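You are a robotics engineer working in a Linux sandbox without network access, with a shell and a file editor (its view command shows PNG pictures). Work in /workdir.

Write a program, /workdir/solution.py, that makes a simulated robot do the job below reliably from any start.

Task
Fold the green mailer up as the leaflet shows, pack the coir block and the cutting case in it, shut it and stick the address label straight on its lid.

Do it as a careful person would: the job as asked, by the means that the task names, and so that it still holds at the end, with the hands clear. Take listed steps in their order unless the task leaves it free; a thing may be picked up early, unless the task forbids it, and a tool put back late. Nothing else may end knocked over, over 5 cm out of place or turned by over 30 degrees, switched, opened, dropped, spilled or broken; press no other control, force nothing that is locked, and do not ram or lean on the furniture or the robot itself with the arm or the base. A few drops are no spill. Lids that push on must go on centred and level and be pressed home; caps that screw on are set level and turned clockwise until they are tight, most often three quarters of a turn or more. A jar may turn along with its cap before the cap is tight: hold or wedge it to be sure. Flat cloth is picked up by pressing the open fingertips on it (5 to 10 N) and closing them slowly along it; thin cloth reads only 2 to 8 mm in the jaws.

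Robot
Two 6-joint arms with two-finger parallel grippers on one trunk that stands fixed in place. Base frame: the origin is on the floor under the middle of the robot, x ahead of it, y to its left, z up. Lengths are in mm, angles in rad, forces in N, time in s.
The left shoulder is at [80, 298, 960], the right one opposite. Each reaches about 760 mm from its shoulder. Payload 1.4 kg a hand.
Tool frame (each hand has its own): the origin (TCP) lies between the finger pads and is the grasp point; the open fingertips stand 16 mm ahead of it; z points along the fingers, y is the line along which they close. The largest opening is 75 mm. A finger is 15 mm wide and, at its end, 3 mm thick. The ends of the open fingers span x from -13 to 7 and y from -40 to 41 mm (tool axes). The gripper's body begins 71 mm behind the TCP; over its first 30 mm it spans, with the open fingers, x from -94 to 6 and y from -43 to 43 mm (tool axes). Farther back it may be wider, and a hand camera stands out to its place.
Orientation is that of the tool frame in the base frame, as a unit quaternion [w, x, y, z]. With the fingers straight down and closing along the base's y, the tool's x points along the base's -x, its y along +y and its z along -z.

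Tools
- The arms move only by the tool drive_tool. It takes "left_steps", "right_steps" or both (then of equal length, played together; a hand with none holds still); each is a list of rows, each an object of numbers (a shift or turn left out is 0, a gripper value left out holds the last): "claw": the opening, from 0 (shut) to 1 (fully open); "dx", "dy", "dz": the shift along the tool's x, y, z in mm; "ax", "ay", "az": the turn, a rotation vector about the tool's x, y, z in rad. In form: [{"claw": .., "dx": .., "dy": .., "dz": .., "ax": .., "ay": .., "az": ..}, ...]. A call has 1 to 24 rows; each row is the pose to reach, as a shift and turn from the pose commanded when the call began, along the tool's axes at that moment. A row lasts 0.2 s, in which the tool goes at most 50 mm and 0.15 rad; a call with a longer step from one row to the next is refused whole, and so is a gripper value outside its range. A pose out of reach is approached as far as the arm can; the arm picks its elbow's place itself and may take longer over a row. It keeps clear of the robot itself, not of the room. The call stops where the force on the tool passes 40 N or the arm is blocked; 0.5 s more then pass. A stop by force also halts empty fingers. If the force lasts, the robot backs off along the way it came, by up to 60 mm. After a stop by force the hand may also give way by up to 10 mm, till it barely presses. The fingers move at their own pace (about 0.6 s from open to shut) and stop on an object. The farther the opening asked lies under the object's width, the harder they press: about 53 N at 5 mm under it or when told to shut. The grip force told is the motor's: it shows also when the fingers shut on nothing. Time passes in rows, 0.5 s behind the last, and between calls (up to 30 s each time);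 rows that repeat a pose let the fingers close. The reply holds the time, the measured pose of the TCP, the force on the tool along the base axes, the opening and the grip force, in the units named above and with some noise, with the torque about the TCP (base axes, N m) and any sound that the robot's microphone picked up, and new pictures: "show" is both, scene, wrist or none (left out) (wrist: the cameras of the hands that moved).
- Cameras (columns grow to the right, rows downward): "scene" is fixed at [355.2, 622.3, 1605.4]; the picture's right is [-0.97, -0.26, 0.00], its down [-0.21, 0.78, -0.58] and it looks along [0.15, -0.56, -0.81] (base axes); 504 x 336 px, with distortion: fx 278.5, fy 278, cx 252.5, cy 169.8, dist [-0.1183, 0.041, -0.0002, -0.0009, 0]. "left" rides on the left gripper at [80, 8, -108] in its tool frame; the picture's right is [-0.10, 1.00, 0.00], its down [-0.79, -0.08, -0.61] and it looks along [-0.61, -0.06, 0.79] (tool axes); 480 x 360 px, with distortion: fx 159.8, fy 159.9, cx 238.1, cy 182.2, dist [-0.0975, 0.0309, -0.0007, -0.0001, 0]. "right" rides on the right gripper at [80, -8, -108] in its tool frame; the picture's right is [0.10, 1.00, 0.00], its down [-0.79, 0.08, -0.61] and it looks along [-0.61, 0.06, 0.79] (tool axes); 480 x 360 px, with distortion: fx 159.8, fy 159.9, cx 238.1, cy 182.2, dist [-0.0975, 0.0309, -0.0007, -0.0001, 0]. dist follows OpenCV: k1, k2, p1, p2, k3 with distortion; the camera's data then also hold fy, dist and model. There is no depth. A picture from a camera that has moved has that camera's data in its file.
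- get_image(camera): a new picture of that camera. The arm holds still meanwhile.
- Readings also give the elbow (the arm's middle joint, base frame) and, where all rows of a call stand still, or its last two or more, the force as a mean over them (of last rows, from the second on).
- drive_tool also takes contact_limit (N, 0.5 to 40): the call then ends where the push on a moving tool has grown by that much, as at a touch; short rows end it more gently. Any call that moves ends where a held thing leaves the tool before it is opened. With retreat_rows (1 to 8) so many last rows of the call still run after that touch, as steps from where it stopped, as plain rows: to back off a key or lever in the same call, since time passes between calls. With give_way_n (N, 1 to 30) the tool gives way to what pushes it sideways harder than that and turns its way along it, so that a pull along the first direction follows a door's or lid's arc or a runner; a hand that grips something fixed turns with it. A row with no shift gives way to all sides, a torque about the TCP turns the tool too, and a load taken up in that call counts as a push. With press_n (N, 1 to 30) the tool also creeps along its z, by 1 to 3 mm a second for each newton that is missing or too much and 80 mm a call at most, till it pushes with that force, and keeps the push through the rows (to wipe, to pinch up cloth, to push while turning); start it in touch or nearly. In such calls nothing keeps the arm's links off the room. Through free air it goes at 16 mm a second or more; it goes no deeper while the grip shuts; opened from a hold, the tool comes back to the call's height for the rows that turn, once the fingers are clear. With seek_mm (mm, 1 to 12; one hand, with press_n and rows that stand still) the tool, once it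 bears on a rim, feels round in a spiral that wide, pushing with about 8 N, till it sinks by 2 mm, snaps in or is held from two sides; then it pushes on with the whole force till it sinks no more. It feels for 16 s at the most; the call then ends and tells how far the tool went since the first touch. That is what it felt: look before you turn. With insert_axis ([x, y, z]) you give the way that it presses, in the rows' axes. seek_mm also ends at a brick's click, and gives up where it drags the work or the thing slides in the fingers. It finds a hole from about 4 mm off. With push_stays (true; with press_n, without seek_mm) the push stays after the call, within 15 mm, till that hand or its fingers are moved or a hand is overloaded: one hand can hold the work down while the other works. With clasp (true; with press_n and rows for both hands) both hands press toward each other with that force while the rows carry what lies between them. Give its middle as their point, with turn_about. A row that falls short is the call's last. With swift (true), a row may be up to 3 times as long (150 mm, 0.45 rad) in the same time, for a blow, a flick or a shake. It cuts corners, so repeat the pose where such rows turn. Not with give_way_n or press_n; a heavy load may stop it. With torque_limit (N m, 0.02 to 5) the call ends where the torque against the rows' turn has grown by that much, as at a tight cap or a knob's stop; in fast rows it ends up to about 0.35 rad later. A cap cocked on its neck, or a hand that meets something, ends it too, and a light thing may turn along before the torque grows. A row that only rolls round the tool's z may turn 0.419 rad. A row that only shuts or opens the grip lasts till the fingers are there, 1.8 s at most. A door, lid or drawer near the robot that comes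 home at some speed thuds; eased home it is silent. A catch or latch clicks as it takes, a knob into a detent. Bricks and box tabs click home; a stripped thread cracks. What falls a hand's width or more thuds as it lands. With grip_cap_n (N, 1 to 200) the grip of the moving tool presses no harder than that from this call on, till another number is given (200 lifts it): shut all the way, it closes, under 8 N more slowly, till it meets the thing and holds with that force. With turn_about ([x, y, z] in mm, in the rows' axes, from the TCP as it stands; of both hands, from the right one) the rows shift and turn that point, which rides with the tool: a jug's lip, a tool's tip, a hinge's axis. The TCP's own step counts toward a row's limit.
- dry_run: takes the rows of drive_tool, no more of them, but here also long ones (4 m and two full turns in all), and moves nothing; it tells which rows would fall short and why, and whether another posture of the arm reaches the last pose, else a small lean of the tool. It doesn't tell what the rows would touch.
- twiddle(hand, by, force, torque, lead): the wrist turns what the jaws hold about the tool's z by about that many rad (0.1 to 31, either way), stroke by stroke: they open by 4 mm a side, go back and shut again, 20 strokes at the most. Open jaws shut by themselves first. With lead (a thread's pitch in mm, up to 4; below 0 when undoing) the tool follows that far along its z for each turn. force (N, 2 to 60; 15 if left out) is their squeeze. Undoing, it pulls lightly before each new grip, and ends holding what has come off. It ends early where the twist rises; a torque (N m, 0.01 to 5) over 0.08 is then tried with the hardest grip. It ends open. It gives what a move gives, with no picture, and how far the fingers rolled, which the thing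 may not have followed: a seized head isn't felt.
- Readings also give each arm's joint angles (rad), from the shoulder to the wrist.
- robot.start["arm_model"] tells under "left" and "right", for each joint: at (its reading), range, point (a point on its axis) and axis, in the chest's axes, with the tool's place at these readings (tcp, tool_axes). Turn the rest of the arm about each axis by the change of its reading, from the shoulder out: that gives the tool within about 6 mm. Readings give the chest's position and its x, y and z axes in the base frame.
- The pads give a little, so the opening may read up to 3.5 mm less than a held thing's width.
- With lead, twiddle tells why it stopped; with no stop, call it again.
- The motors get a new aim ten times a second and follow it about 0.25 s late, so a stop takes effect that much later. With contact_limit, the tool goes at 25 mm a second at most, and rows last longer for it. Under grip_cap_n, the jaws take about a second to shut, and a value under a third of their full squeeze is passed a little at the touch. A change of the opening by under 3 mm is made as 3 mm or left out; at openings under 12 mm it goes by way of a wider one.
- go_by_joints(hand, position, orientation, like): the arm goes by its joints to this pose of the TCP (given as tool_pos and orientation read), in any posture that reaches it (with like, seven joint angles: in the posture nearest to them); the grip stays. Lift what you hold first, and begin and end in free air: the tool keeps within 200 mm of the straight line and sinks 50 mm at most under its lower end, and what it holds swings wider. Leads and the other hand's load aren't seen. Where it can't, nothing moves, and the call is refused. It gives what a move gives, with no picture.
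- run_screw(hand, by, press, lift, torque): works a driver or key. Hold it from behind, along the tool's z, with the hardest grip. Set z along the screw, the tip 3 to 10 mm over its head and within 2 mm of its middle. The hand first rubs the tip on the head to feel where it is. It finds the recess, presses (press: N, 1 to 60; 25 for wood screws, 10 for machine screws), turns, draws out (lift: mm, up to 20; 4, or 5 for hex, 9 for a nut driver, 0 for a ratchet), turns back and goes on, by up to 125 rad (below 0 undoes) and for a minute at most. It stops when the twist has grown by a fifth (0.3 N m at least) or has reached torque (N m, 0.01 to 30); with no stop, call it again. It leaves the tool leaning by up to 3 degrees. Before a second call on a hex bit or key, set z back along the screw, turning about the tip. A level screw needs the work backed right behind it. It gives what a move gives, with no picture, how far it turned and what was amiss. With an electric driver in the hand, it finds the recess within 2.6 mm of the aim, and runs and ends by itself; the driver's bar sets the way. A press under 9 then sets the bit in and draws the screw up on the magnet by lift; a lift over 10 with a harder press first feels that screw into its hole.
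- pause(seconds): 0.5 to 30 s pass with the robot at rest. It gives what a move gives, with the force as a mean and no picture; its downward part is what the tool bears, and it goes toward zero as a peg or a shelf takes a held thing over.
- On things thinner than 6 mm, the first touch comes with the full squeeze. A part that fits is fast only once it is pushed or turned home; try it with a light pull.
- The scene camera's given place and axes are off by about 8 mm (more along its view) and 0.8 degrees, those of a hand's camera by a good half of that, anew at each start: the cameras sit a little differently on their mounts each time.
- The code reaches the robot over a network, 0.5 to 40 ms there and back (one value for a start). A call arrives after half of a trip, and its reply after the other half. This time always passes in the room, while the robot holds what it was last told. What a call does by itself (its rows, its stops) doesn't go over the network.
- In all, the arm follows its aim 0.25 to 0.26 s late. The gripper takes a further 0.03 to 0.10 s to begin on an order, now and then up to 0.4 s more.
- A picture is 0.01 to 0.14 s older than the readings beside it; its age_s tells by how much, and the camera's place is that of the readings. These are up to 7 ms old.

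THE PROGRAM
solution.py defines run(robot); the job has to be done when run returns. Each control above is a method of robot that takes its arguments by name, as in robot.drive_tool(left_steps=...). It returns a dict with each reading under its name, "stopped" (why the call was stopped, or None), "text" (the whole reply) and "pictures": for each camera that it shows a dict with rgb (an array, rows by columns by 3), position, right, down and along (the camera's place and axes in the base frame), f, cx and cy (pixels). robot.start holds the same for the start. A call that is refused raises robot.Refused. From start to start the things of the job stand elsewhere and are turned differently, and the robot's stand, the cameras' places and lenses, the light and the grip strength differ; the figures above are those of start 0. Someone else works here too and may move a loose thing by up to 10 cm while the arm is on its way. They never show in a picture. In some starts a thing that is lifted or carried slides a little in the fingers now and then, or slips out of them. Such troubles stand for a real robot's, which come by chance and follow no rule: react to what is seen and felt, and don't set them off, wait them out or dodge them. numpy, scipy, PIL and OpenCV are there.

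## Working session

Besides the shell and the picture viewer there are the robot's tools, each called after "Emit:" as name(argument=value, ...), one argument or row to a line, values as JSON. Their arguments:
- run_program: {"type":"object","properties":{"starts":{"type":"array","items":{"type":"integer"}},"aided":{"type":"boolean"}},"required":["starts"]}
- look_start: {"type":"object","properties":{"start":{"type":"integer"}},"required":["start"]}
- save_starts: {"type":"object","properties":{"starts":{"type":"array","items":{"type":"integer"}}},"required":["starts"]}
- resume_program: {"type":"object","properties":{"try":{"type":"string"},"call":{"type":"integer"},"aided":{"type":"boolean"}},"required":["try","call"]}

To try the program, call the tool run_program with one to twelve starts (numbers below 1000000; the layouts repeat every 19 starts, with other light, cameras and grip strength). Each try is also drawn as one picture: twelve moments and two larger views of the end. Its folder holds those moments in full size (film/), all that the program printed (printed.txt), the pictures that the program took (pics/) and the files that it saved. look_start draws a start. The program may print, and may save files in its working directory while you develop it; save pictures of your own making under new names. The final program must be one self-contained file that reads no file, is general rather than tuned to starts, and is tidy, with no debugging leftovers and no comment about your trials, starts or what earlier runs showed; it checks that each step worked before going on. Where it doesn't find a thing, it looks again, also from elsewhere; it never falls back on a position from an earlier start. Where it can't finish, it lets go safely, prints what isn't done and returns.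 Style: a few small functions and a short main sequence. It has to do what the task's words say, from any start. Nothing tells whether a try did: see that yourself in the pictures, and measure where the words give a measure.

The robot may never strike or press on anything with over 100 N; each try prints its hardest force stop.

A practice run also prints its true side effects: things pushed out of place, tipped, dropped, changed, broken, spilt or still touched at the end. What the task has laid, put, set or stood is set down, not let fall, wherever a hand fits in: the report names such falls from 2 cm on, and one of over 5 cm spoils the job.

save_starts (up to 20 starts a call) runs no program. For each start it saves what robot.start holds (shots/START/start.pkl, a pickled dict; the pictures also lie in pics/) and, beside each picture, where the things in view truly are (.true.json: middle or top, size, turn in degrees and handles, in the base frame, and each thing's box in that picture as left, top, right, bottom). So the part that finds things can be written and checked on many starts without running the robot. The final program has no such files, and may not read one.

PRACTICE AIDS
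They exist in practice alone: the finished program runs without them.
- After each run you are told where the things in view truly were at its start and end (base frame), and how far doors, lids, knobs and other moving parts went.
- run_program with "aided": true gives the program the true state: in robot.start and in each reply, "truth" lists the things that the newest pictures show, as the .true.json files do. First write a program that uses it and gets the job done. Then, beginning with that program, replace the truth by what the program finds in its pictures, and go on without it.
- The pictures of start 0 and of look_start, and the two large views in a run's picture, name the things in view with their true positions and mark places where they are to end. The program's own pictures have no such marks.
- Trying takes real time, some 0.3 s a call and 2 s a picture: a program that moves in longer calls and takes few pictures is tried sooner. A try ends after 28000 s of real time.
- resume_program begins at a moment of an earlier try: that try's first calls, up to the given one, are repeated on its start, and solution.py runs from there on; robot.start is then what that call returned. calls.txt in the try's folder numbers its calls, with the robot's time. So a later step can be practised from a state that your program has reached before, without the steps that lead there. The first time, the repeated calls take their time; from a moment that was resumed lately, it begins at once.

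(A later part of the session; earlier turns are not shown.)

```bash
cd /workdir && cat src/4_rig.py src/8_sides.py
```

```text
# ---------------------------------------------------------------- moving

class Rig:
    """The robot, and what is known of the things on the table."""

    def __init__(self, robot):
        self.robot = robot
        self.arms = self.left, self.right = Arm('left', robot.start), Arm('right', robot.start)
        self.angles = dict.fromkeys(PANELS, 0)               # of the mailer's hinges
        self.doubts = {**dict.fromkeys(PANELS, 1), 'floor': 0.01}
        self.things = {}                                     # poses of block, case and label
        self.feeder = np.mgrid[200:700:25, -600:-90:25, TABLE + 80:TABLE + 81].reshape(3, -1).T
        self.edge = self.end = None                          # x of the table's front edge, y of its left end
        self.heard, self.tries, self.label_hold = '', 0, None
        self.random = np.random.default_rng(0)

    def other(self, arm):
        return self.right if arm is self.left else self.left

    def call(self, control, **arguments):
        try:
            reply = getattr(self.robot, control)(**arguments)
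        except self.robot.Refused as refusal:
            raise Trouble(str(refusal))
        if 'left_tool_pos' in reply:
            for arm in self.arms:
                arm.read(reply)
        self.heard += reply['text']
        return reply

    def pause(self, seconds):
        self.call('pause', seconds=seconds)

    def play(self, plans, **options):
        """Run rows of (joint angles, push, twist, gap) for one arm or both."""
        rows, balks = {arm: [arm.command(*row) for row in plan] for arm, plan in plans.items()}, 0
        while all(rows.values()):
            rows, held = subdivided(rows), {arm: (arm.sent, arm.gap) for arm in self.arms}
            steps = {arm.name + '_steps': arm.steps(plan[:24]) for arm, plan in rows.items()}
            reply, done = self.call('drive_tool', **steps, **options), 24
            if reply['stopped'] or 'out of reach' in reply['text']:
                for arm in self.arms:                        # the robot now aims at where the hands are
                    arm.sent, arm.adrift = arm.q, True
                reason = reply['stopped'] or 'a pose was out of reach'
                lost = any(arm.holds and arm.width < 0.9 < arm.grasped and arm.name in reason for arm in self.arms)
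                balks += 'blocked' in reason
                harmless = 'held thing left' in reason or 'blocked' in reason and balks < 2
                if lost or not harmless or self.left.holds in CONTENTS:
                    for arm in self.arms:
                        arm.wanted, arm.push, arm.twist = arm.q, NIL, NIL
                    raise Trouble(reason)
                count = len(next(iter(rows.values())))
                rows = {arm: rows.get(arm, [held[arm]] * count) for arm in self.arms}
                done = min(int(reason.split()[3]), count - 1)
            rows = {arm: plan[done:] for arm, plan in rows.items()}

    def move(self, paths, frame=None, step=25, **options):
        """Lead the fingertips straight from waypoint to waypoint, given in the mailer's frame or another."""
        plans = {arm: [] for arm in paths}
        now = {arm: replace(arm.here(ROOM), gap=arm.gap, push=arm.push, twist=arm.twist) for arm in paths}
        for i in range(max(map(len, paths.values()))):
            then = {arm: in_room(path[min(i, len(path) - 1)], frame or arm.frame, now[arm]) for arm, path in paths.items()}
            count = max(rows_between(now[arm], then[arm], step) for arm in paths)
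            for arm in paths:
                for t in np.arange(1, count + 1) / count:
                    way = blend(now[arm], then[arm], t)
                    plans[arm].append((arm.solve(ROOM(way.p), way.R), way.push, way.twist, way.gap))
            now = then
        self.play(plans, **options)

    def go(self, arm, *ways, **options):
        self.move({arm: ways}, **options)

    def travel(self, arm, way, frame=None):
        """Go through free air to a waypoint, round whatever is in the way."""
        way = in_room(way, frame or arm.frame, replace(arm.here(ROOM), gap=arm.gap))
        self.travel_to_joints(arm, arm.solve(ROOM(way.p), way.R), way.gap)

    def travel_to_joints(self, arm, goal, gap):
        if arm.adrift:
            tcp = arm.tcp(arm.sent)
            quaternion = np.roll(Rotation.from_matrix(tcp.R).as_quat(), 1)
            self.call('go_by_joints', hand=arm.name, position=tcp.p.tolist(), orientation=quaternion.tolist())
        arm.adrift, arm.trim = False, np.zeros(6)
        corners, plan = find_route(arm, goal, max(gap, arm.gap), self.obstacles(arm), self.random), []
        for a, b in zip(corners, corners[1:]):
            plan += [(q, NIL, NIL, gap) for q in np.linspace(a, b, 2 + int(sweep(b - a) / 36))[1:]]
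        self.play({arm: plan})
        if norm(arm.pose(arm.at).p - arm.pose(goal).p) > 30:
            raise Trouble(f'the {arm.name} hand is caught on something')

    def settle(self, arm):
        """Take up what friction and sag have left of the last move."""
        arm.trim = arm.trim + (arm.wanted - arm.at).clip(-0.03, 0.03)
        self.play({arm: [(arm.wanted, arm.push, arm.twist, arm.gap)]})

    def fixtures(self):
        return np.vstack([self.feeder] + [top_points(name, self.things[name]) for name in CONTENTS if name in self.things])

    def obstacles(self, arm):
        other = self.other(arm)
        shell = unit(np.mgrid[-1:2:.9, -1:2:.9, -1:2:.9].reshape(3, -1).T)
        hand = other.spheres(other.q)[:, None] + RADII[:, None, None] * shell
        return np.vstack([hand.reshape(-1, 3), self.fixtures(), card_points(arm.frame, self.angles)])

    def view(self, arm):
        picture = self.call('get_image', camera=arm.name)['pictures'][arm.name]
        return View(picture, arm.pose(arm.at) @ arm.mount)

    def put_mailer(self, pose):
        for arm in self.arms:
            arm.frame = pose

    def bend(self, angles, doubt=6):
        """Note how some hinges are expected to stand."""
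        self.angles = {**self.angles, **angles}
        self.doubts = {**self.doubts, **dict.fromkeys(angles, doubt)}

    def look(self, arm, *options):
        """See through a hand's camera where the mailer is and how its hinges stand; options are other likely angles."""
        view, guess, doubts = self.view(arm), levelled(arm.frame), self.doubts
        options = [{**self.angles, **option} for option in ({}, *options)]
        seen = max((fit_mailer(view, guess, angles, doubts) for angles in options), key=Sighting.worth)
        for enough, span, yaw_span in ((0.7, 112, 35), (0.5, 200, 180)):
            if seen.match < enough:
                found = levelled(search_mailer(view, guess, seen.angles, doubts, span, yaw_span).pose)
                seen = max(seen, *(fit_mailer(view, found, angles, doubts) for angles in options), key=Sighting.worth)
        if seen.match < 0.5 or seen.count < 30:
            raise Trouble('the mailer was not seen')
        self.angles = {**self.angles, **{name: angle for name, angle in seen.angles.items() if doubts[name] > 2}}
        arm.frame = seen.pose
        if not self.other(arm).holds:
            self.other(arm).frame = levelled(seen.pose)
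        return view

    def carry(self, arm, goal, lift=0):
        """Slide or lift the mailer to a pose with the hand that holds it."""
        start, grip = levelled(arm.frame), arm.here(levelled(arm.frame))
        shares = np.linspace(0, 1, 2 + int(abs(wrap(goal.yaw - start.yaw)) / 8))
        frames = [levelled(part_way(start, goal, share), lift) for share in shares] + [goal]
        try:
            self.go(arm, *[in_room(grip, frame, Way()) for frame in frames], frame=ROOM, step=12)
        finally:
            end = levelled(arm.pose(arm.wanted) @ Pose(grip.p, grip.R).inverse)
            self.other(arm).frame, arm.frame = end, end @ start.inverse @ arm.frame


def in_room(way, frame, before):
    """The waypoint in the room's frame, with what it leaves out taken from the one before."""
    frame = ROOM.inverse @ frame
    return Way(before.p if way.p is None else frame(way.p), before.R if way.R is None else frame.R @ way.R,
               before.gap if way.gap is None else way.gap, frame.R @ (way.push + NIL), frame.R @ (way.twist + NIL))


def rows_between(a, b, step):
    needs = (norm(b.p - a.p) / step, norm(turn_of(a.R.T @ b.R)) / 5, norm(b.push - a.push) / 3, abs(b.gap - a.gap) / 20)
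    return max(1, int(np.ceil(max(needs) - 0.02)))


def blend(a, b, t):
    p, gap, push, twist = (x + (y - x) * t for x, y in ((a.p, b.p), (a.gap, b.gap), (a.push, b.push), (a.twist, b.twist)))
    return Way(p, a.R @ turn(turn_of(a.R.T @ b.R), t), gap, push, twist)


def sweep(change):
    """About how far the hand goes for a change of the joint angles."""
    return norm(change * vec(520, 560, 450, 300, 300, 300), axis=-1)


def clearance(spheres, tree, floor=TABLE, radii=RADII):
    x, y, z = np.moveaxis(spheres, -1, 0)
    beyond = 700 + 0.3 * (z - TABLE) - x                     # the leaflet stands behind the work
    return np.minimum.reduce([tree.query(spheres, distance_upper_bound=100)[0], z - floor, beyond, 660 - y]) - radii


def find_route(arm, goal, gap, obstacles, random):
    """Corners, in joint space, of a short way that keeps clear of everything."""
    tree, start = cKDTree(obstacles), arm.wanted
    ends = arm.spheres(np.array([start, goal]), gap)[:, None]
    tight, trunk = clearance(ends, tree), trunk_room(arm.side, np.array([start, goal])).min()

    def free(a, b):
        q = np.linspace(a, b, 2 + int(sweep(b - a) / 15))
        spheres = arm.spheres(q, gap)
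        need = np.minimum(margin, (tight - 3 + margin / 200 * norm(spheres - ends, axis=-1)).min(0))
        return (clearance(spheres, tree) > need).all() and trunk_room(arm.side, q).min() > min(20, trunk - 2)

    def near(q, other):
        pose, ways = arm.pose(q), [q]
        for size in np.linspace(0.15, 1, 40):
            p = pose.p + size * (random.normal(0, 60, 3) + random.uniform(0, 160) * Z - random.uniform(0, 120) * pose.R[:, 2])
            ways.append(arm.joints(p, pose.R) + (other - q) * random.uniform(0, 0.5) * size)
        return [way for way in ways if way is q or slack(way) > 2 and free(q, way)]

    for margin in (30, 20, 10, 4):
        if free(start, goal):
            return [start, goal]
        lasts = near(goal, start)
        routes = [[start, a, b, goal] for a in near(start, goal) for b in lasts]
        for route in sorted(routes, key=lambda route: sweep(np.diff(route, axis=0)).sum())[:400]:
            if free(*route[1:3]):
                return route
    raise Trouble(f'no free way for the {arm.name} arm')


def comfort(rig, arm, way, places, turns, card=None):
    """For the mailer at each of some poses, how well the arm can take a waypoint: about the degrees it has to spare."""
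    q = arm.joints(places + turns @ np.asarray(way.p, float), turns @ way.R)
    spheres = arm.spheres(q, 40)
    room = clearance(spheres, cKDTree(rig.fixtures()), -np.inf)[:, RADII > 25].min(1)
    if card:
        wrist = (spheres[:, len(HAND):] - places[:, None]) @ turns
        room = np.minimum(room, (card.query(wrist)[0] - RADII[len(HAND):]).min(1))
    return np.minimum.reduce([slack(q), trunk_room(arm.side, q) / 3 - 2, room / 2 + 4])


def best_spot(rig, near, work, spread=(60, 90, 20)):
    """The pose near a given one at which the mailer is on the table and the arms best reach their waypoints."""
    dx, dy, dyaw = spread
    grid = np.mgrid[-dx:dx + 1:12, -dy:dy + 1:15, -dyaw:dyaw + 1:4].reshape(3, -1).T
    places, turns = near.p + grid * vec(1, 1, 0), spin(2, np.radians(near.yaw + grid[:, 2]))
    card = card_points(Pose(NIL, np.eye(3)), rig.angles)[::2]
    scores = [comfort(rig, arm, way, places, turns, cKDTree(card)) for arm, ways in work.items() for way in ways]
    card = places[:, None] + card @ turns.transpose(0, 2, 1)
    scores.append(clearance(card, cKDTree(rig.fixtures()), -np.inf, 0).min(1) / 2)
    scores.append(places[:, 0] - rig.edge - 60)
    best = (np.minimum(np.min(scores, 0), 12) - norm(grid * vec(1, 1, 4), axis=1) / 50).argmax()
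    return Pose(places[best], turns[best])


def ease(rig, arm, way, *frames):
    return comfort(rig, arm, way, np.array([frame.p for frame in frames]), np.array([frame.R for frame in frames])).min()


# ---------------------------------------------------------------- ears and side walls

def on_ear(arm, end, wall, angle, r=38, up=0, off=5, force=0):
    """The shut fingertips behind an ear of the front wall (end -1) or the back wall (end 1)."""
    s, (along, inward) = arm.side, swing(end * X, wall)
    ear, normal = s * Y * cos(angle) + inward * sin(angle), inward * cos(angle) - s * Y * sin(angle)
    leans = ((-35, -22, -21), (32, 32, 22), (55, 68, 80)) if end > 0 else ((-35, -12, 0), (25, 30, 28), (60, 70, 75))
    lean_u, lean_v, roll = (np.interp(angle, (0, 90, 150), values) for values in leans)
    return Way(vec(51.5 * end, 92.4 * s, 1.5 + up) + 14 * along + r * ear - off * normal,
               aim(lean_u, lean_v * s, roll * s), 0, force * normal)


def fold_ear(rig, arm, wall):
    """Sweep an ear far into the box, so that it springs back to square."""
    end, name = 1 if wall == 'back' else -1, f'{arm.name} {wall} ear'
    rig.travel(arm, on_ear(arm, end, rig.angles[wall], -12, 100, 90, 14))
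    rig.look(arm)
    way = partial(on_ear, arm, end, rig.angles[wall])
    rig.go(arm, way(-12, 60, 15, 14), way(-12, off=14))
    rig.go(arm, *[way(angle, force=2 if angle < 30 else 1.2) for angle in (0, 25, 50, 70, 90, 110, 130, 152 + 2 * end)], step=10)
    rig.pause(4)
    rig.go(arm, way(125, force=1), way(100), way(80), way(80, up=70, off=40), step=12)
    rig.bend({name: 88})


def before_front(arm, angle, up=0, **more):
    along, inward = swing(-X, angle)
    return Way(vec(-51.5, 55 * arm.side, 1.5 + up) + 40 * along - 5 * inward, aim(-30, 20 * arm.side, -90 * arm.side), **more)


def seat_front(rig, arm):
    """Push the front wall upright."""
    rig.travel(arm, before_front(arm, 50, 70, gap=0))
    rig.go(arm, before_front(arm, 55), before_front(arm, 91, push=1.5 * X), step=8)
    rig.go(arm, before_front(arm, 60), before_front(arm, 60, 70), step=10)


def side_tool(arm, angle):
    return turn(X, -arm.side * np.interp(angle, (0, 90, 150), (48, 25, 0)))


def beside(arm, v, z):
    return Way(vec(-5, v * arm.side, z), side_tool(arm, 0) @ aim(-30), gap=0)


def under_side(arm, angle):
    """The shut fingertips under the end of a side panel, which stands at an angle."""
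    along, inward = swing(arm.side * Y, angle)
    p = vec(-5, 95.7 * arm.side, 1.5) + 106 * along - (4 + 17 * np.tan(np.radians(max(47 - angle, 0)))) * inward
    return Way(p, side_tool(arm, angle) @ aim(-30), push=1.6 * inward)


def fork(arm, angle, outside=118):
    """One finger leads the inner wall over to an angle, while the other keeps outside the outer wall."""
    s, (along, inward) = arm.side, swing(arm.side * Y, angle)
    finger = vec(np.interp(angle, (130, 190), (-5, 26)), 94 * s, 62) + 37 * along - 3 * inward
    gap = min(np.interp(angle, (195, 230, 255), (118, 106, 100)), outside) - finger[1] * s if angle > 180 else 60
    R = side_tool(arm, angle) @ aim(-np.interp(angle, (130, 190), (30, 44)))
    return Way(finger + s * R[:, 1] * gap / 2, R, gap,
               np.interp(angle, (90, 150), (2, 3.5)) * (inward if angle < 180 else -Z * cos(angle - 180)))


def astride(arm, z, u=26, lean=44, **more):
    """The jaws astride a side wall."""
    return Way(vec(u, 92 * arm.side, z), aim(-lean), **more)


def tilted_up(holder, hold):
    """The holding hand's waypoint that lifts the far side panel off the table."""
    pivot, R = 100 * holder.side * Y, turn(X, -8 * holder.side)
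    return Way(pivot + R @ (hold.p - pivot) + (26 if holder.holds == 'flap' else 8) * Z, R @ hold.R)


def set_back(rig, angle):
    """Lead the held flap so that it stands at an angle to the floor as the right hand sees it."""
    left = rig.left
    left.frame = flat(*rig.right.frame.p[:2], left.frame.yaw)
    left.frame.p += left.frame.R[:, 1] * (left.here().p[1] - on_flap(angle).p[1])
    rig.go(left, on_flap(angle, push=-7 * Z), step=6)
    rig.bend({'back': angle - 3})


def check_seat(holder):
    if holder.pose(holder.at).p[2] > holder.pose(holder.wanted).p[2] + 10:
        raise Trouble(f'the {holder.holds} has slid in the {holder.name} hand')


def raise_side(rig, arm):
    """Get a fingertip under the flat side panel, stand it up and lead its end in over the ears."""
    holder, side = rig.other(arm), arm.name + ' '
    hold = holder.here()
    rig.go(holder, Way(push=-Z), tilted_up(holder, hold))
    rig.go(arm, beside(arm, 245, 12), beside(arm, 200, 10), step=12)
    rig.go(holder, hold, step=10)
    check_seat(holder)
    rig.go(holder, Way(push=-8 * Z))
    rig.bend({side + 'outer': 7, side + 'top': 4, side + 'inner': 4}, 4)
    rig.look(arm, dict.fromkeys((side + 'outer', side + 'top', side + 'inner'), 0))
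    if rig.angles[side + 'outer'] < 3:
        raise Trouble(f'the fingertips are not under the {side}side panel')
    if holder.holds == 'flap':
        set_back(rig, 91)
    rig.go(arm, *[under_side(arm, angle) for angle in (12, 25, 40, 55, 70, 85)], step=12)
    rig.go(arm, *[fork(arm, angle) for angle in (92, 110, 130, 150)], step=8)
    rig.go(arm, *[fork(arm, angle) for angle in (165, 180, 195)], step=8)


def raise_curled_side(rig, arm):
    """Stand up a side panel that has been rolled before: the outer finger pushes, the inner one passes over it."""
    R = turn(X, -35 * arm.side) @ aim(-40)
    ways = [Way(vec(15, v * arm.side, z) - 33 * arm.side * R[:, 1], R, 66) for v, z in ((185, 90), (175, 35), (135, 35), (103, 45))]
    rig.travel(arm, ways[0])
    rig.go(arm, *ways[1:], fork(arm, 195, 98), step=8)


def roll_side(rig, arm):
    """Raise a side panel and roll it over the ears."""
    side = arm.name + ' '
    rig.travel(arm, beside(arm, 250, 60))
    rig.look(arm)
    curled = rig.angles[side + 'outer'] > 20
    (raise_curled_side if curled else raise_side)(rig, arm)
    rig.bend({side + 'outer': 86, side + 'top': 75, side + 'inner': 35}, 15)
    rig.look(arm, dict.fromkeys((side + 'outer', side + 'top', side + 'inner'), 0))
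    if rig.angles[side + 'outer'] < 60:
        raise Trouble(f'the {side}side panel did not come up')
    rig.go(arm, *[fork(arm, angle, 98 if curled else 118) for angle in (210, 225, 240)], step=8)
    rig.bend({side + part: 90 for part in ('outer', 'top', 'inner')}, 1)


def lock_side(rig, arm):
    """Pinch the side wall, lifting its tab over the floor, and press its top down till the tab clicks in."""
    rig.heard = ''
    for rise in (8, 12, 6, 15):
        rig.go(arm, Way(vec(26, 90 * arm.side, 22), aim(-44), gap=28), step=8, grip_cap_n=200)
        rig.go(arm, *[astride(arm, 22 + rise * share, gap=gap, push=2 * Z) for share, gap in ((.4, 20), (.8, 14), (1, 10), (1, 0))])
        if not 7 < arm.width < 35:
            break
        if arm.width > 11:
            continue
        rig.go(arm, Way(), Way(), grip_cap_n=4)
        rig.go(arm, astride(arm, 11), step=4)
        arm.lever = vec(6, 0, -77)
        for force in (5, 10, 15):
            rig.go(arm, Way(push=-force * Z))
        with suppress(Trouble):
            rig.go(arm, Way(push=-3 * Z, gap=24), Way(), grip_cap_n=200)
        arm.lever = NIL
        rig.go(arm, astride(arm, 25, 20, gap=24))
        if 'click' in rig.heard:
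            return
    raise Trouble(f'the {arm.name} side wall did not click')


def on_wall(arm, **more):
    return astride(arm, 30, -5, 36, **more)


def side_work(arm):
    return ([on_ear(arm, end, 85, angle) for end in (-1, 1) for angle in (0, 90, 150)]
            + [beside(arm, 250, 12), under_side(arm, 45), under_side(arm, 88), fork(arm, 150), fork(arm, 195), astride(arm, 11)])


def take_wall(rig, arm):
    if arm.holds != 'wall':
        rig.travel(arm, behind(on_wall(arm), 70, gap=36))
        rig.look(arm)
        rig.go(arm, behind(on_wall(arm), 55), on_wall(arm), step=15)
        pinch(rig, arm, 'wall', 8.6)


def fold_ears(rig, arm):
    for wall in ('back', 'front'):
        fold_ear(rig, arm, wall)
    if arm is rig.right:
        seat_front(rig, arm)
    rig.travel(arm, beside(arm, 250, 60))
    rig.look(arm)
    if min(rig.angles[f'{arm.name} {wall} ear'] for wall in ('back', 'front')) < 76 - 4 * rig.tries:
        raise Trouble(f'the {arm.name} ears did not stay in')


def fold_side(rig, arm):
    """Roll and lock a side wall, and keep hold of it."""
    roll_side(rig, arm)
    lock_side(rig, arm)
    rig.go(arm, on_wall(arm))
    pinch(rig, arm, 'wall', 8.6)


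def fold_right_ears(rig):
    """Fold in the right ears, while the left hand holds the flap."""
    left, right = rig.arms
    take_flap(rig)
    work = {right: side_work(right) + [before_front(right, 55)], left: [on_flap(83), on_flap(89, -24), tilted_up(left, on_flap(90))]}
    rig.carry(left, best_spot(rig, flat(425, 140, 24), work))
    rig.go(left, Way(push=-7 * Z))
    rig.bend({'back': 78}, 10)
    rig.travel(right, beside(right, 250, 100))
    rig.look(right)
    set_back(rig, 85)
    fold_ears(rig, right)


def fold_right_side(rig):
    if rig.angles['right outer'] < 78:
        take_flap(rig)
        set_back(rig, 91)
        fold_side(rig, rig.right)


def lean_lid_back(rig):
    """Bend the lid back a little, so that its wing is out of the left side panel's way."""
    left = rig.left
    take_wall(rig, rig.right)
    take_flap(rig)
    rig.go(left, on_flap(90), *[on_flap(89, lid, push=X) for lid in (-8, -16, -24)], step=10)
    rig.pause(3)
    rig.go(left, on_flap(89, -8), step=10)
    rig.bend({'lid': -8})
    let_go(rig, left, distance=80)
    rig.travel(left, Way((0, 260, 200), aim(-20, 30, 60)))


def fold_left_ears(rig):
    """Fold in the left ears, while the right hand holds the right side wall."""
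    left, right = rig.arms
    take_wall(rig, right)
    work = {left: side_work(left), right: [on_wall(right), tilted_up(right, on_wall(right))]}
    rig.carry(right, best_spot(rig, flat(430, 110, -6), work))
    rig.go(right, Way(push=-8 * Z))
    fold_ears(rig, left)


def fold_left_side(rig):
    left, right = rig.arms
    if rig.angles['left outer'] < 78:
        take_wall(rig, right)
        rig.go(right, Way(push=-8 * Z))
        fold_side(rig, left)
        let_go(rig, right, 36, 100)
    rig.bend({name: 90 for name in PANELS if name.split()[-1] in ('ear', 'front', 'back', 'outer', 'top', 'inner')}, 1.2)
    rest(rig, right)
```

```bash
cd /workdir && cat src/1_geometry.py && sed -n 200,306p src/3_vision.py && cat tmp/casechk.py
```

```text
"""Fold the mailer, pack the coir block and the cutting case, shut the lid and stick the label on.

Lengths are in mm, forces in N and angles in degrees; only joint angles are in rad.
The mailer's frame has u towards the lid, v to the left and z up from the table.
"""
from contextlib import suppress
from dataclasses import dataclass, replace
from functools import partial
from itertools import product

import cv2
import numpy as np
from numpy.linalg import norm
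from scipy.optimize import least_squares
from scipy.spatial import cKDTree
from scipy.spatial.transform import Rotation

X, Y, Z = np.eye(3)
NIL = np.zeros(3)
TABLE = 735.0


class Trouble(Exception):
    """A step did not go as it should."""


# ---------------------------------------------------------------- geometry

def vec(*values):
    return np.array(values, float)


def unit(v):
    return v / norm(v, axis=-1, keepdims=True)


def sin(angle):
    return np.sin(np.radians(angle))


def cos(angle):
    return np.cos(np.radians(angle))


def wrap(angle, period=360):
    return (angle + period / 2) % period - period / 2


def bearing(v):
    return np.degrees(np.arctan2(v[1], v[0]))


def turn(axis, angle=1):
    return Rotation.from_rotvec(np.asarray(axis, float) * angle, degrees=True).as_matrix()


def turn_of(R):
    return Rotation.from_matrix(R).as_rotvec(degrees=True)


def tool(along, x_hint):
    """The hand's axes with the fingers pointing along a direction."""
    z = unit(along)
    y = unit(np.cross(z, x_hint))
    return np.stack([np.cross(y, z), y, z], -1)


def aim(lean_u=0, lean_v=0, roll=0):
    """Fingers down, the hand leaning towards u and v; at roll 0 its camera is on the -u side."""
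    return turn(vec(-lean_v, lean_u, 0)) @ turn(Z, roll) @ np.diag([-1.0, 1, -1])


@dataclass
class Pose:
    p: np.ndarray
    R: np.ndarray

    def __call__(self, points):
        return self.p + np.asarray(points, float) @ self.R.T

    def __matmul__(self, other):
        return Pose(self(other.p), self.R @ other.R)

    @property
    def inverse(self):
        return Pose(-self.p @ self.R, self.R.T)

    @property
    def yaw(self):
        return bearing(self.R[:, 0])


def flat(x, y, yaw=0, z=0):
    """A level pose at a height above the table."""
    return Pose(vec(x, y, TABLE + z), turn(Z, yaw))


def levelled(pose, z=0):
    return flat(*pose.p[:2], pose.yaw, z)


def part_way(start, goal, share):
    return Pose(start.p + (goal.p - start.p) * share, turn(Z, wrap(goal.yaw - start.yaw) * share) @ start.R)


@dataclass
class Way:
    """A waypoint of the fingertips. What is None stays as it is; push and twist fall to nil."""
    p: object = None
    R: object = None
    gap: object = None
    push: object = 0
    twist: object = 0


def behind(way, distance, **changes):
    """The waypoint drawn back along the fingers."""
    return replace(way, p=way.p - way.R[:, 2] * distance, push=0, **changes)


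ROOM = flat(0, 0)


    hidden = sample(view.rgb, (pixels + 3 * normal)[None])[0].max(1) < 70
    return Sighting(now, bent, count / max((seen | ~hidden).sum(), 1), count)


def best_places(maps, points, guess, span, yaw_span, step, count=1):
    """Level poses about a guess at which the points best cover their score maps: (view, image, weights)."""
    grid = np.mgrid[-span:span + .1:step, -span:span + .1:step, 0:1].reshape(3, -1).T + guess.p
    pitch = np.degrees(step / norm(points[:, :2], axis=1).max()) * 1.5
    yaws = guess.yaw + np.linspace(-yaw_span, yaw_span, 2 * int(np.ceil(yaw_span / pitch)) + 1)
    scores = np.zeros((len(yaws), len(grid)))
    for row, yaw in zip(scores, yaws):
        placed = grid[:, None] + points @ turn(Z, yaw).T
        for view, image, weights in maps:
            row += (sample(image, view.project(placed)).reshape(len(grid), len(points), -1) * weights).sum((1, 2))
    places = []
    for _ in range(count):
        i, j = np.unravel_index(scores.argmax(), scores.shape)
        places.append((Pose(grid[j], turn(Z, yaws[i])), scores[i, j] / len(points) / len(maps)))
        scores[abs(wrap(yaws - yaws[i])) < 2.5 * pitch] -= 1e6 * (norm(grid - grid[j], axis=1) < 2.5 * step)
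    return places


def search_mailer(view, guess, angles, loose, span, yaw_span):
    """Look for the mailer far and wide, then fit it."""
    green = greenness(view.rgb) > 0.12
    image = np.float32(np.where(green, 1, np.where(view.rgb.max(2) < 70, 0, -1)))
    points = card_points(Pose(NIL, np.eye(3)), angles, FACES[::4])
    places = best_places([(view, image, 1)], points, levelled(guess), span, yaw_span, 16, 5)
    fits = [fit_mailer(view, place, angles, loose, (25, 25, 12, 4, 4, 8)) for place, _ in places]
    return max(fits, key=Sighting.worth)


# ---------------------------------------------------------------- the loose things

def pattern(half_size, height, patches):
    """Points over and round a thing, with weights for green, brown and dark; patches say where each colour is."""
    u, v = half_size
    points = np.mgrid[-u - 10:u + 11:4, -v - 10:v + 11:4, height:height + 1].reshape(3, -1).T.astype(float)
    points[:, :2] -= points[:, :2].mean(0)
    weights = np.zeros_like(points)
    for colour, where in patches.items():
        inside = where(*points[:, :2].T)
        weights[:, colour] = np.where(inside, 1 / inside.mean(), -2 / (1 - inside.mean())) / len(patches)
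    return points, weights


GREEN, BROWN, DARK = range(3)
CONTENTS = ('coir block', 'cutting case')
SIZES = {'coir block': (45, 25), 'cutting case': (60, 24), 'label': (35, 50)}
PATTERNS = {
    'coir block': pattern(SIZES['coir block'], 13, {BROWN: lambda u, v: (abs(abs(u) - 35) < 10) & (abs(v) < 25)}),
    'cutting case': pattern(SIZES['cutting case'], 13, {
        GREEN: lambda u, v: (abs(u + 23) < 13) & (abs(v) < 25) | (abs(u - 22) < 28) & (abs(v) < 9)}),
    'packed cutting case': pattern(SIZES['cutting case'], 13, {
        GREEN: lambda u, v: (abs(u + 23) < 13) | (abs(u - 22) < 28) & (abs(v) < 9) | (abs(u) > 60) | (abs(v) > 25)}),
    'label': pattern(SIZES['label'], 0, {
        GREEN: lambda u, v: (abs(u - 24) < 11) & (abs(v) < 50),
        DARK: lambda u, v: (u > 35) | (u > 0) & (abs(v) > 50)}),
    'label on green': pattern(SIZES['label'], 0, {GREEN: lambda u, v: (abs(u + 11) > 24) | (abs(v) > 50)})}
PATTERNS['packed coir block'] = PATTERNS['coir block']


def colours(view):
    """How green, how brown and how dark each pixel is, from 0 to 1."""
    red, green, _ = np.moveaxis(view.rgb, -1, 0)
    bright = view.rgb.max(2)
    return np.stack([(greenness(view.rgb) - 0.02) / 0.14, ((red - green) / (red + 10) - 0.1) / 0.16,
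                     (0.85 - bright / np.percentile(bright, 85)) / 0.3], -1).clip(0, 1).astype(np.float32)


def search_thing(view, name, guess, span, yaw_span=180):
    """The pose of a thing near a guess, and how well it matches its pattern (up to 1)."""
    points, weights = PATTERNS[name]
    image = colours(view)
    rough = [(view, cv2.GaussianBlur(image, (0, 0), 1.5), weights[::5])]
    fits = []
    for pose, _ in best_places(rough, points[::5], guess, span, yaw_span, 8, 3):
        for step in (3, 1, 0.4):
            (pose, score), = best_places([(view, image, weights)], points, pose, 3 * step, 4 * step, step)
        fits.append((pose, score))
    return max(fits, key=lambda fit: fit[1])


def top_points(name, pose):
    u, v = SIZES[name]
    return pose(np.mgrid[-u:u:9j, -v:v:5j, 17:18].reshape(3, -1).T)


def feeder_points(label):
    points = np.mgrid[-35:107:10j, -60:60:9j, -72:0:5j].reshape(3, -1).T
    return label(points[(points[:, 0] > -12) | (points[:, 2] == 0)])


def table_edge(views, frame, length, width):
    """The point along a frame's x at which the brown floor gives way to the pale table, or None."""
    points = frame(np.mgrid[0:length:1.0, -width:width + 1:10, 0:1].transpose(1, 2, 3, 0)[:, :, 0])
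    votes = np.zeros(length)
    for view in views:
        pixels = view.project(points)
        green, brown, dark = np.moveaxis(sample(colours(view), pixels), -1, 0)
        pale = 1 - np.maximum.reduce([green, brown, dark])
        usable = view.shows(pixels) & (np.arange(length) < frame.inverse(view.pose.p)[0] + 30)[:, None]
        votes[3:-3] += ((brown * usable)[:-6] * (pale * usable)[6:]).sum(1)
    if votes.max() > 10:
        return frame(X * np.average(np.arange(length), weights=votes * (abs(np.arange(length) - votes.argmax()) < 7)))


import sys,pickle,numpy as np,cv2,glob
sys.path.insert(0,'/workdir')
from fold import *
ims=[]
P=lambda t:Pose(t[1],t[2])
def case_middle(view, frame):
    points = frame(np.mgrid[-88:89:1.0, -12:21:2, 36:37].transpose(1, 2, 3, 0)[:, :, 0][..., (1, 0, 2)])
    rgb = sample(view.rgb, view.project(points))
    prof=np.percentile(rgb[...,2],75,axis=1)
    return prof,rgb
for r in sys.argv[1:]:
    D=pickle.load(open(f'/workdir/runs/{r}/data.pkl','rb'))
    S=[s for s in D['shots'] if s[1]=='right' and s[8].get('left wing',0)>150 and s[8].get('right wing',0)>60 and abs(s[8]['lid'])<10]
    s=S[0]
    pic=dict(s[10],rgb=cv2.imread(f'/workdir/runs/{r}/c{s[0]:03d}_right.jpg')[...,::-1]); v=View(pic,P(s[6]))
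    frame=fit_mailer(v,levelled(P(s[7])),s[8],{**dict.fromkeys(PANELS,1),'floor':.01,'right wing':15,'lid':6}).pose
    res=[search_thing(v,'packed cutting case',frame@Pose(vec(-1,0,20),turn(Z,y)),24,5) for y in (90,270)]
    t=P(s[4]).inverse(s[5]['cutting case']['centre']) if 'cutting case' in s[5] else None
    prof,rgb=case_middle(v,frame)
    print(r,s[0],[(frame.inverse(pose.p).round()[:2].tolist(),round(wrap(pose.yaw-frame.yaw-90,180)),round(score,2)) for pose,score in res],'true',t.round())
    ims.append(cv2.resize(rgb.transpose(1,0,2)[...,::-1].astype(np.uint8),None,fx=5,fy=5))
    for e in (-60,60): cv2.line(ims[-1],(int((t[1]+88+e)*5),0),(int((t[1]+88+e)*5),20),(0,0,255),2)
cv2.imwrite('/workdir/tmp/c.png',np.vstack(ims))
```

```bash
cd /workdir && cat devlib.py | head -120; for s in 20 22 28 30; do echo == $s; grep -n "bend_flap" runs/098_start$s/log.txt | head -8 | cut -c1-220; done
```

```text
# ======== development harness (not part of the final program)
import pickle, sys, time, traceback
np.set_printoptions(precision=1, suppress=True, linewidth=220)
PEND = ['']; RES = ['']; LOG = None; NCALL = [0]; TRUTH = {}; DATA = dict(moves=[], shots=[]); T0 = time.time()
def say(*a): print(*a, file=LOG, flush=True)
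def where():
    f = sys._getframe(2); names = []
    while f:
        if f.f_code.co_name not in ('play', 'move', 'go', 'travel_to_joints', '<listcomp>', '_play', 'call', '_call', 'view', 'attempt', '<lambda>'): names.append(f'{f.f_code.co_name}')
        if len(names) == 2: break
        f = f.f_back
    return '<'.join(names)
SHORT = lambda k: k.replace('green mailer ', '').replace('right ', 'R').replace('left ', 'L').replace(' wall', '').replace('wall ', '').replace('front ear', 'fear').replace('back ear', 'bear').replace('tuck ', '').replace('lid wing', 'wing')
def truth_pose(T):
    loc = {'Louter': (0, 95.7, 1, 0), 'Router': (0, -95.7, -1, 0), 'front': (-51.5, 0, 1, -90), 'back': (51.5, 0, -1, -90)}
    ks = [k for k in loc if k in T]
    if not ks: return None
    yaw = np.degrees(np.angle(sum(np.exp(1j * np.radians(bearing(np.array(T[k]['axis']) * loc[k][2]) + loc[k][3])) for k in ks)))
    c = [np.array(T[k]['pivot']) - turn(Z, yaw) @ vec(*loc[k][:2], 0) for k in ks] + ([np.array(T['green mailer']['centre'])] if 'green mailer' in T else [])
    return flat(*np.mean(c, 0)[:2], yaw)
def truth_text():
    p = truth_pose(TRUTH)
    inside = ''.join(f' {k[:4]}{p.inverse(TRUTH[k]["centre"]).round().astype(int)}' for k in CONTENTS if p and k in TRUTH and norm(p.p - TRUTH[k]['centre']) < 90)
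    return inside + ' ' + ' '.join(f'{k}:{t["now"]:.0f}' for k, t in TRUTH.items() if abs(t.get('now', 0)) > 2.5 and not (abs(t['now'] - 89) < 4 and k[1:] in ('outer', 'inner', 'top', 'fear', 'bear'))) + (f' @{p.p[:2].round().astype(int)} {p.yaw:.1f}' if p else '') + (f' tilt {TRUTH["green mailer"]["tilt"]}' if TRUTH.get('green mailer', {}).get('tilt') else '')
_call0, _play0 = Rig.call, Rig.play
def _call(rig, control, **kw):
    if control == 'drive_tool' and any(k in where() for k in CFG.get('show', ())) and not where().startswith('travel'): kw['show'] = 'wrist'
    NCALL[0] += 1; r = _call0(rig, control, **kw)
    if r.get('pictures'): TRUTH.clear(); TRUTH.update({SHORT(t['name']): t for t in r.get('truth', [])})
    extra = [l[:170] for l in r['text'].split('\n') if not l.startswith(('left_', 'right_', 'chest', 'time_s', 'pictures', 'truth')) and 'joints allow' not in l and 'stops so far' not in l and l.strip() not in ('', 'taken')]
    if extra: say(NCALL[0], '!!', *extra, *([f"{k} {r[k]}" for k in ('left_tool_pos', 'left_contact_force', 'left_joint angles', 'right_tool_pos', 'right_contact_force', 'right_joint angles')] if r.get('stopped') else []))
    PEND[0] = ('| ' + truth_text()) if 'show' in kw and TRUTH else ''
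    for cam, pic in (r.get('pictures') or {}).items(): cv2.imwrite(f'c{NCALL[0]:03d}_{cam}.jpg', pic['rgb'][..., ::-1], [1, 97])
    if control == 'get_image' and kw['camera'] != 'scene':
        a = rig.left if kw['camera'] == 'left' else rig.right; DATA['shots'].append((NCALL[0], a.name, a.q, a.drift, truth_pose(TRUTH), dict(TRUTH), a.pose(a.at) @ a.mount, a.frame, dict(rig.angles), where(), {k: v for k, v in r['pictures'][a.name].items() if k in ('f', 'fy', 'cx', 'cy', 'dist')}))
    return r
def _play(rig, plans, **kw):
    _play0(rig, plans, **kw)
    for a in plans:
        DATA['moves'].append((NCALL[0], a.name, a.wanted, a.sent, a.q, a.drift, norm(a.push), where()))
        g, m = a.frame.inverse @ a.pose(a.wanted), a.frame.inverse @ a.pose(a.q)
        if not CFG.get('quiet') or not any(k in where() for k in CFG['quiet']):
            say(NCALL[0], where().split('<')[0], a.name[0], g.p.round().astype(int), 'd', (m.p - g.p).round().astype(int), *(['w', a.width] if abs(a.width - a.gap) > 1.2 else []), PEND[0] if a is list(plans)[-1] else '')
Rig.call, Rig.play = _call, _play
def run(robot):
    global LOG
    if CFG.get('resume'): robot.start['pictures'] = {k: dict(position=NIL, right=X, down=Y, along=Z) for k in ('left', 'right')}
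    LOG = open('log.txt', 'w'); rig = Rig(robot); names = [s.__name__ for s in STEPS]; first = 0
    if CFG.get('resume'):
        f = CFG['resume']
        if not isinstance(f, str): f = min(f, key=lambda f: sum(norm(d['q'] - a.q) for a, d in zip(rig.arms, pickle.load(open(f'/workdir/runs/{f}.pkl', 'rb'))[0]['arms'])))
        RES[0] = f; rig.end = 660; say('resume', f); state, NCALL[0] = pickle.load(open(f'/workdir/runs/{f}.pkl', 'rb')); first = CFG.get('first') or f.split('/')[1].split('-')[0]; first = names.index(first.get(f, f.split('/')[1]) if isinstance(first, dict) else first)
        for a, d in zip(rig.arms, state.pop('arms')): a.__dict__.update(unpack(d))
        a0, d0 = rig.angles, rig.doubts; rig.__dict__.update(unpack(state)); rig.angles, rig.doubts = {**a0, **rig.angles}, {**d0, **rig.doubts}
    try:
        for step in list(STEPS)[first:]:
            state = pack_({k: v for k, v in rig.__dict__.items() if k not in ('robot', 'arms', 'left', 'right', 'heard')}); state['arms'] = [pack_(a.__dict__) for a in rig.arms]
            pickle.dump((state, NCALL[0]), open(step.__name__ + '.pkl', 'wb')); say('=====', step.__name__, 'call', NCALL[0], f'{time.time() - T0:.0f}s')
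            if step.__name__ == CFG.get('stop'): break
            if not attempt(rig, step): say('GAVE UP'); print('GAVE UP', step.__name__); break
    except Exception as e:
        say('FAILED', repr(e)[:300], *[f'{f.name}:{f.lineno}' for f in traceback.extract_tb(e.__traceback__)[1:]]); print('FAILED', step.__name__, repr(e)[:200])
    say('end', NCALL[0], f'{time.time() - T0:.0f}s')
    pickle.dump(pack_(DATA), open('data.pkl', 'wb'))
def pack_(x):
    if isinstance(x, LabelHold): return ('Hold', x.__dict__)
    if isinstance(x, Pose): return ('Pose', x.p, x.R)
    if isinstance(x, dict): return {k: pack_(v) for k, v in x.items()}
    if type(x) in (list, tuple): return type(x)(pack_(v) for v in x)
    return x
def unpack(x):
    if type(x) is tuple and len(x) == 2 and isinstance(x[0], str) and x[0] == 'Hold': return LabelHold(**x[1])
    if type(x) is tuple and len(x) == 3 and isinstance(x[0], str) and x[0] == 'Pose': return Pose(x[1], x[2])
    if isinstance(x, dict): return {k: unpack(v) for k, v in x.items()}
    if type(x) in (list, tuple): return type(x)(unpack(v) for v in x)
    return x
_solve0 = solve_calibration
def solve_calibration(rig, shots):
    DATA['cal'] = ([[(q, v.pose) for q, v in t] for t in shots], [a.mount for a in rig.arms]); r = _solve0(rig, shots)
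    say('cal', [len(s) for s in shots], round(r, 2), rig.left.frame.p, round(rig.left.frame.yaw, 1), truth_text(), *[(a.offset * 1000).round().astype(int) for a in rig.arms], *[a.shift for a in rig.arms]); return r

_look0 = Rig.look
def _look(rig, arm, *a, **k):
    FITS.clear(); view = _look0(rig, arm, *a, **k); SEEN[0] = max(FITS, key=Sighting.worth); len(a) and say('   options', *[f'{x.match:.2f}/{x.count}' for x in FITS[:len(a) + 1]]); f = arm.frame; t = truth_pose(TRUTH)
    say(NCALL[0], 'LOOK', where().split('<')[0], arm.name[0], f'{SEEN[0].match:.2f}/{SEEN[0].count}', (f.p - vec(0, 0, TABLE)).round().astype(int), f'{f.yaw:.1f}', 'tilt', turn_of(levelled(f).R.T @ f.R)[:2], *([] if t is None else ['err', (f.p - t.p)[:2], round(wrap(f.yaw - t.yaw), 1)]),
        *[f'{SHORT(k)}:{v:.0f}/{TRUTH.get(SHORT(k), {}).get("now", np.nan):.0f}'.replace('nan', '?') for k, v in rig.angles.items() if abs(v) > 3 or abs(TRUTH.get(SHORT(k), {}).get('now', 0)) > 3])
    return view
Rig.look = _look
_offset0 = label_offset
def label_offset(view, expected):
    r = _offset0(view, expected); t = TRUTH.get('address label'); seen = expected @ r
    if t: say('   label seen', seen.p.round(), round(seen.yaw, 1), 'true', t['centre'], t['yaw'], t.get('tilt'), 'box', truth_text())
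    return r
SEEN = [None]; FITS = []; _fit0, _search0, _thing0, _spot0 = fit_mailer, search_mailer, search_thing, best_spot
def fit_mailer(*a, **k): SEEN[0] = _fit0(*a, **k); FITS.append(SEEN[0]); return SEEN[0]
def search_mailer(*a, **k):
    old = SEEN[0]; r = _search0(*a, **k); SEEN[0] = r
    if 'look' in where(): say('   searched', round(old.match, 2), old.count, '->', round(r.match, 2), r.count)
    return r
def search_thing(view, name, *a, **k):
    p, s = _thing0(view, name, *a, **k); t = TRUTH.get(name.replace('label', 'address label').replace('packed ', ''))
    say(NCALL[0], 'THING', name, p.p[:2].round(), round(p.yaw), round(s, 2), *(['err', p.p[:2] - t['centre'][:2], round(wrap(p.yaw - t['yaw'], 90), 1)] if t else [])); return p, s
def best_spot(rig, near, *a, **k):
    r = _spot0(rig, near, *a, **k); say('   spot', where(), r.p[:2].round(), round(r.yaw), 'edge', round(rig.edge)); return r
_plan0 = plan_label
def plan_label(*a): r = _plan0(*a); say('  ', r); return r
_withdraw0 = withdraw
def withdraw(rig):
    e = sys.exc_info()[1]; say('TROUBLE', str(e)[:120], *[f'{f.name}:{f.lineno}' for f in traceback.extract_tb(e.__traceback__)[1:] if f.name[0] != '_']); _withdraw0(rig)
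_mt0 = measure_table
def measure_table(rig, views): _mt0(rig, views); say('table', round(rig.edge), round(rig.end))
exec(CFG.get('hack', ''))
== 20
330:498 bend_flap l [17 52 93] d [-5 -2 -6] w 6.4 
331:498 bend_flap r [-62   0 128] d [ 0 -1 -1] 
332:499 bend_flap l [20 52 96] d [-9 -3 -3] w 6.1 
333:499 bend_flap r [-29   0 100] d [ 5 -5  3] 
334:500 bend_flap l [11 52 85] d [-12  -6  -3] w 6.1 
335:500 bend_flap r [-37   0  78] d [ 8 -5  3] 
336:501 bend_flap l [ 7 52 77] d [-16  -8  -2] w 6.1 
337:501 bend_flap r [-42   0  70] d [ 5 -8 -1] 
== 22
205:339 bend_flap l [17 52 93] d [-5 -2 -7] w 6.8 
206:339 bend_flap r [-62   0 128] d [ 1 -1  4] 
207:340 bend_flap l [20 52 96] d [-11  -4  -5] w 7.1 
208:340 bend_flap r [-29   0 100] d [ 2 -5  1] 
209:341 bend_flap l [11 52 85] d [-14  -5  -5] w 6.8 
210:341 bend_flap r [-37   0  78] d [ 6 -4  1] 
211:342 bend_flap l [ 7 52 77] d [-16  -7  -3] w 6.8 
212:342 bend_flap r [-42   0  70] d [ 5 -6 -2] 
== 28
200:324 bend_flap l [17 52 93] d [-5 -3 -5] w 7.2 
201:324 bend_flap r [-62   0 128] d [ 5  0 18] 
202:325 bend_flap l [20 52 96] d [-17  -9  -3] w 7.2 
203:325 bend_flap r [-29   0 100] d [30 -2 30] 
204:326 bend_flap l [11 52 85] d [-16  -9  -3] w 7.0 
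205:326 bend_flap r [-37   0  78] d [21 -3 29] 
206:327 bend_flap l [ 7 52 77] d [-31 -20  -2] w 7.0 
207:327 bend_flap r [-42   0  70] d [35  4 35] 
== 30
205:337 bend_flap l [17 52 93] d [-6 -5 -4] w 6.7 
206:337 bend_flap r [-62   0 128] d [-4 -1 -5] 
207:338 bend_flap l [20 52 96] d [-11  -5  -2] w 6.5 
208:338 bend_flap r [-29   0 100] d [ 1 -7 -2] 
209:339 bend_flap l [11 52 85] d [-13  -7  -1] w 6.5 
210:339 bend_flap r [-37   0  78] d [ 4 -7 -2] 
211:340 bend_flap l [ 7 52 77] d [-18  -9   0] w 6.5 
212:340 bend_flap r [-42   0  70] d [ 3 -9 -6] 
```

```bash
cd /workdir && for r in runs/09[1-9]_start* runs/08[5-9]_start*; do x=$(grep "bend_flap r" $r/log.txt | head -4 | sed -E 's/.* d \[ *(-?[0-9]+) +(-?[0-9]+) +(-?[0-9]+)\].*/\1,\3/' | tr '\n' ' '); [ -n "$x" ] && echo "$r $x"; done; echo; for r in runs/098_start* runs/091_start*; do echo $r $(grep -E "fold_wing [lr] \[ *(2[0-9]|1[0-9]) " $r/log.txt | head -6 | cut -c5-70 | tr '\n' ';'); done
```

```text
runs/091_start0 0,-2 4,5 7,5 5,1 
runs/091_start1 -1,-3 2,1 6,0 5,-3 
runs/091_start10 -2,-4 4,2 7,2 5,-1 
runs/091_start11 0,3 1,-2 5,-1 6,-2 
runs/091_start12 -2,3 1,2 5,0 5,-2 
runs/091_start13 0,-3 4,1 6,2 6,-2 
runs/091_start16 -4,-7 3,-5 5,-4 6,-5 
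runs/091_start18 1,2 6,4 8,5 7,1 
runs/093_start10 -2,-1 4,2 7,3 5,-1 
runs/095_start13 -1,-6 7,1 7,2 5,-1 
runs/098_start20 0,-1 5,3 8,3 5,-1 
runs/098_start22 1,4 2,1 6,1 5,-2 
runs/098_start23 2,0 3,3 7,3 7,-1 
runs/098_start25 -3,-4 5,-2 8,1 4,-4 
runs/098_start28 5,18 30,30 21,29 35,35 
runs/098_start30 -4,-5 1,-2 4,-2 3,-6 
runs/098_start33 -1,-2 5,2 6,3 6,-1 
runs/098_start34 -3,-5 3,1 6,1 5,-3 
runs/098_start36 1,-3 6,3 7,4 6,0 
runs/088_start2 -1,-2 3,2 6,1 7,-3 
runs/089_start3 -25,-13 29,10 30,28 37,37 
runs/089_start4 -1,0 5,0 9,3 6,-1 
runs/089_start5 -5,-6 0,-5 5,0 5,-5 
runs/089_start6 31,19 29,38 27,40 33,35 
runs/089_start8 0,-1 3,0 7,1 7,-3 

runs/098_start20
runs/098_start22
runs/098_start23
runs/098_start25
runs/098_start26
runs/098_start28
runs/098_start30
runs/098_start33
runs/098_start34
runs/098_start36
runs/091_start0
runs/091_start1 fold_wing l [12 65 88] d [ 0 0 -1] ;fold_wing l [17 52 93] d [4 0 1] w 4.5 ;fold_wing l [ 15 116 91] d [-32 -10 -22] ;fold_wing l [13 65 89] d [10 8 -2] ;fold_wing l [18 52 94] d [ 0 3 -7] ;fold_wing l [ 19 116 95] d [-32 -15 -17] ;
runs/091_start10
runs/091_start11
runs/091_start12
runs/091_start13
runs/091_start14
runs/091_start15
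runs/091_start16
runs/091_start17
runs/091_start18
runs/091_start9
```

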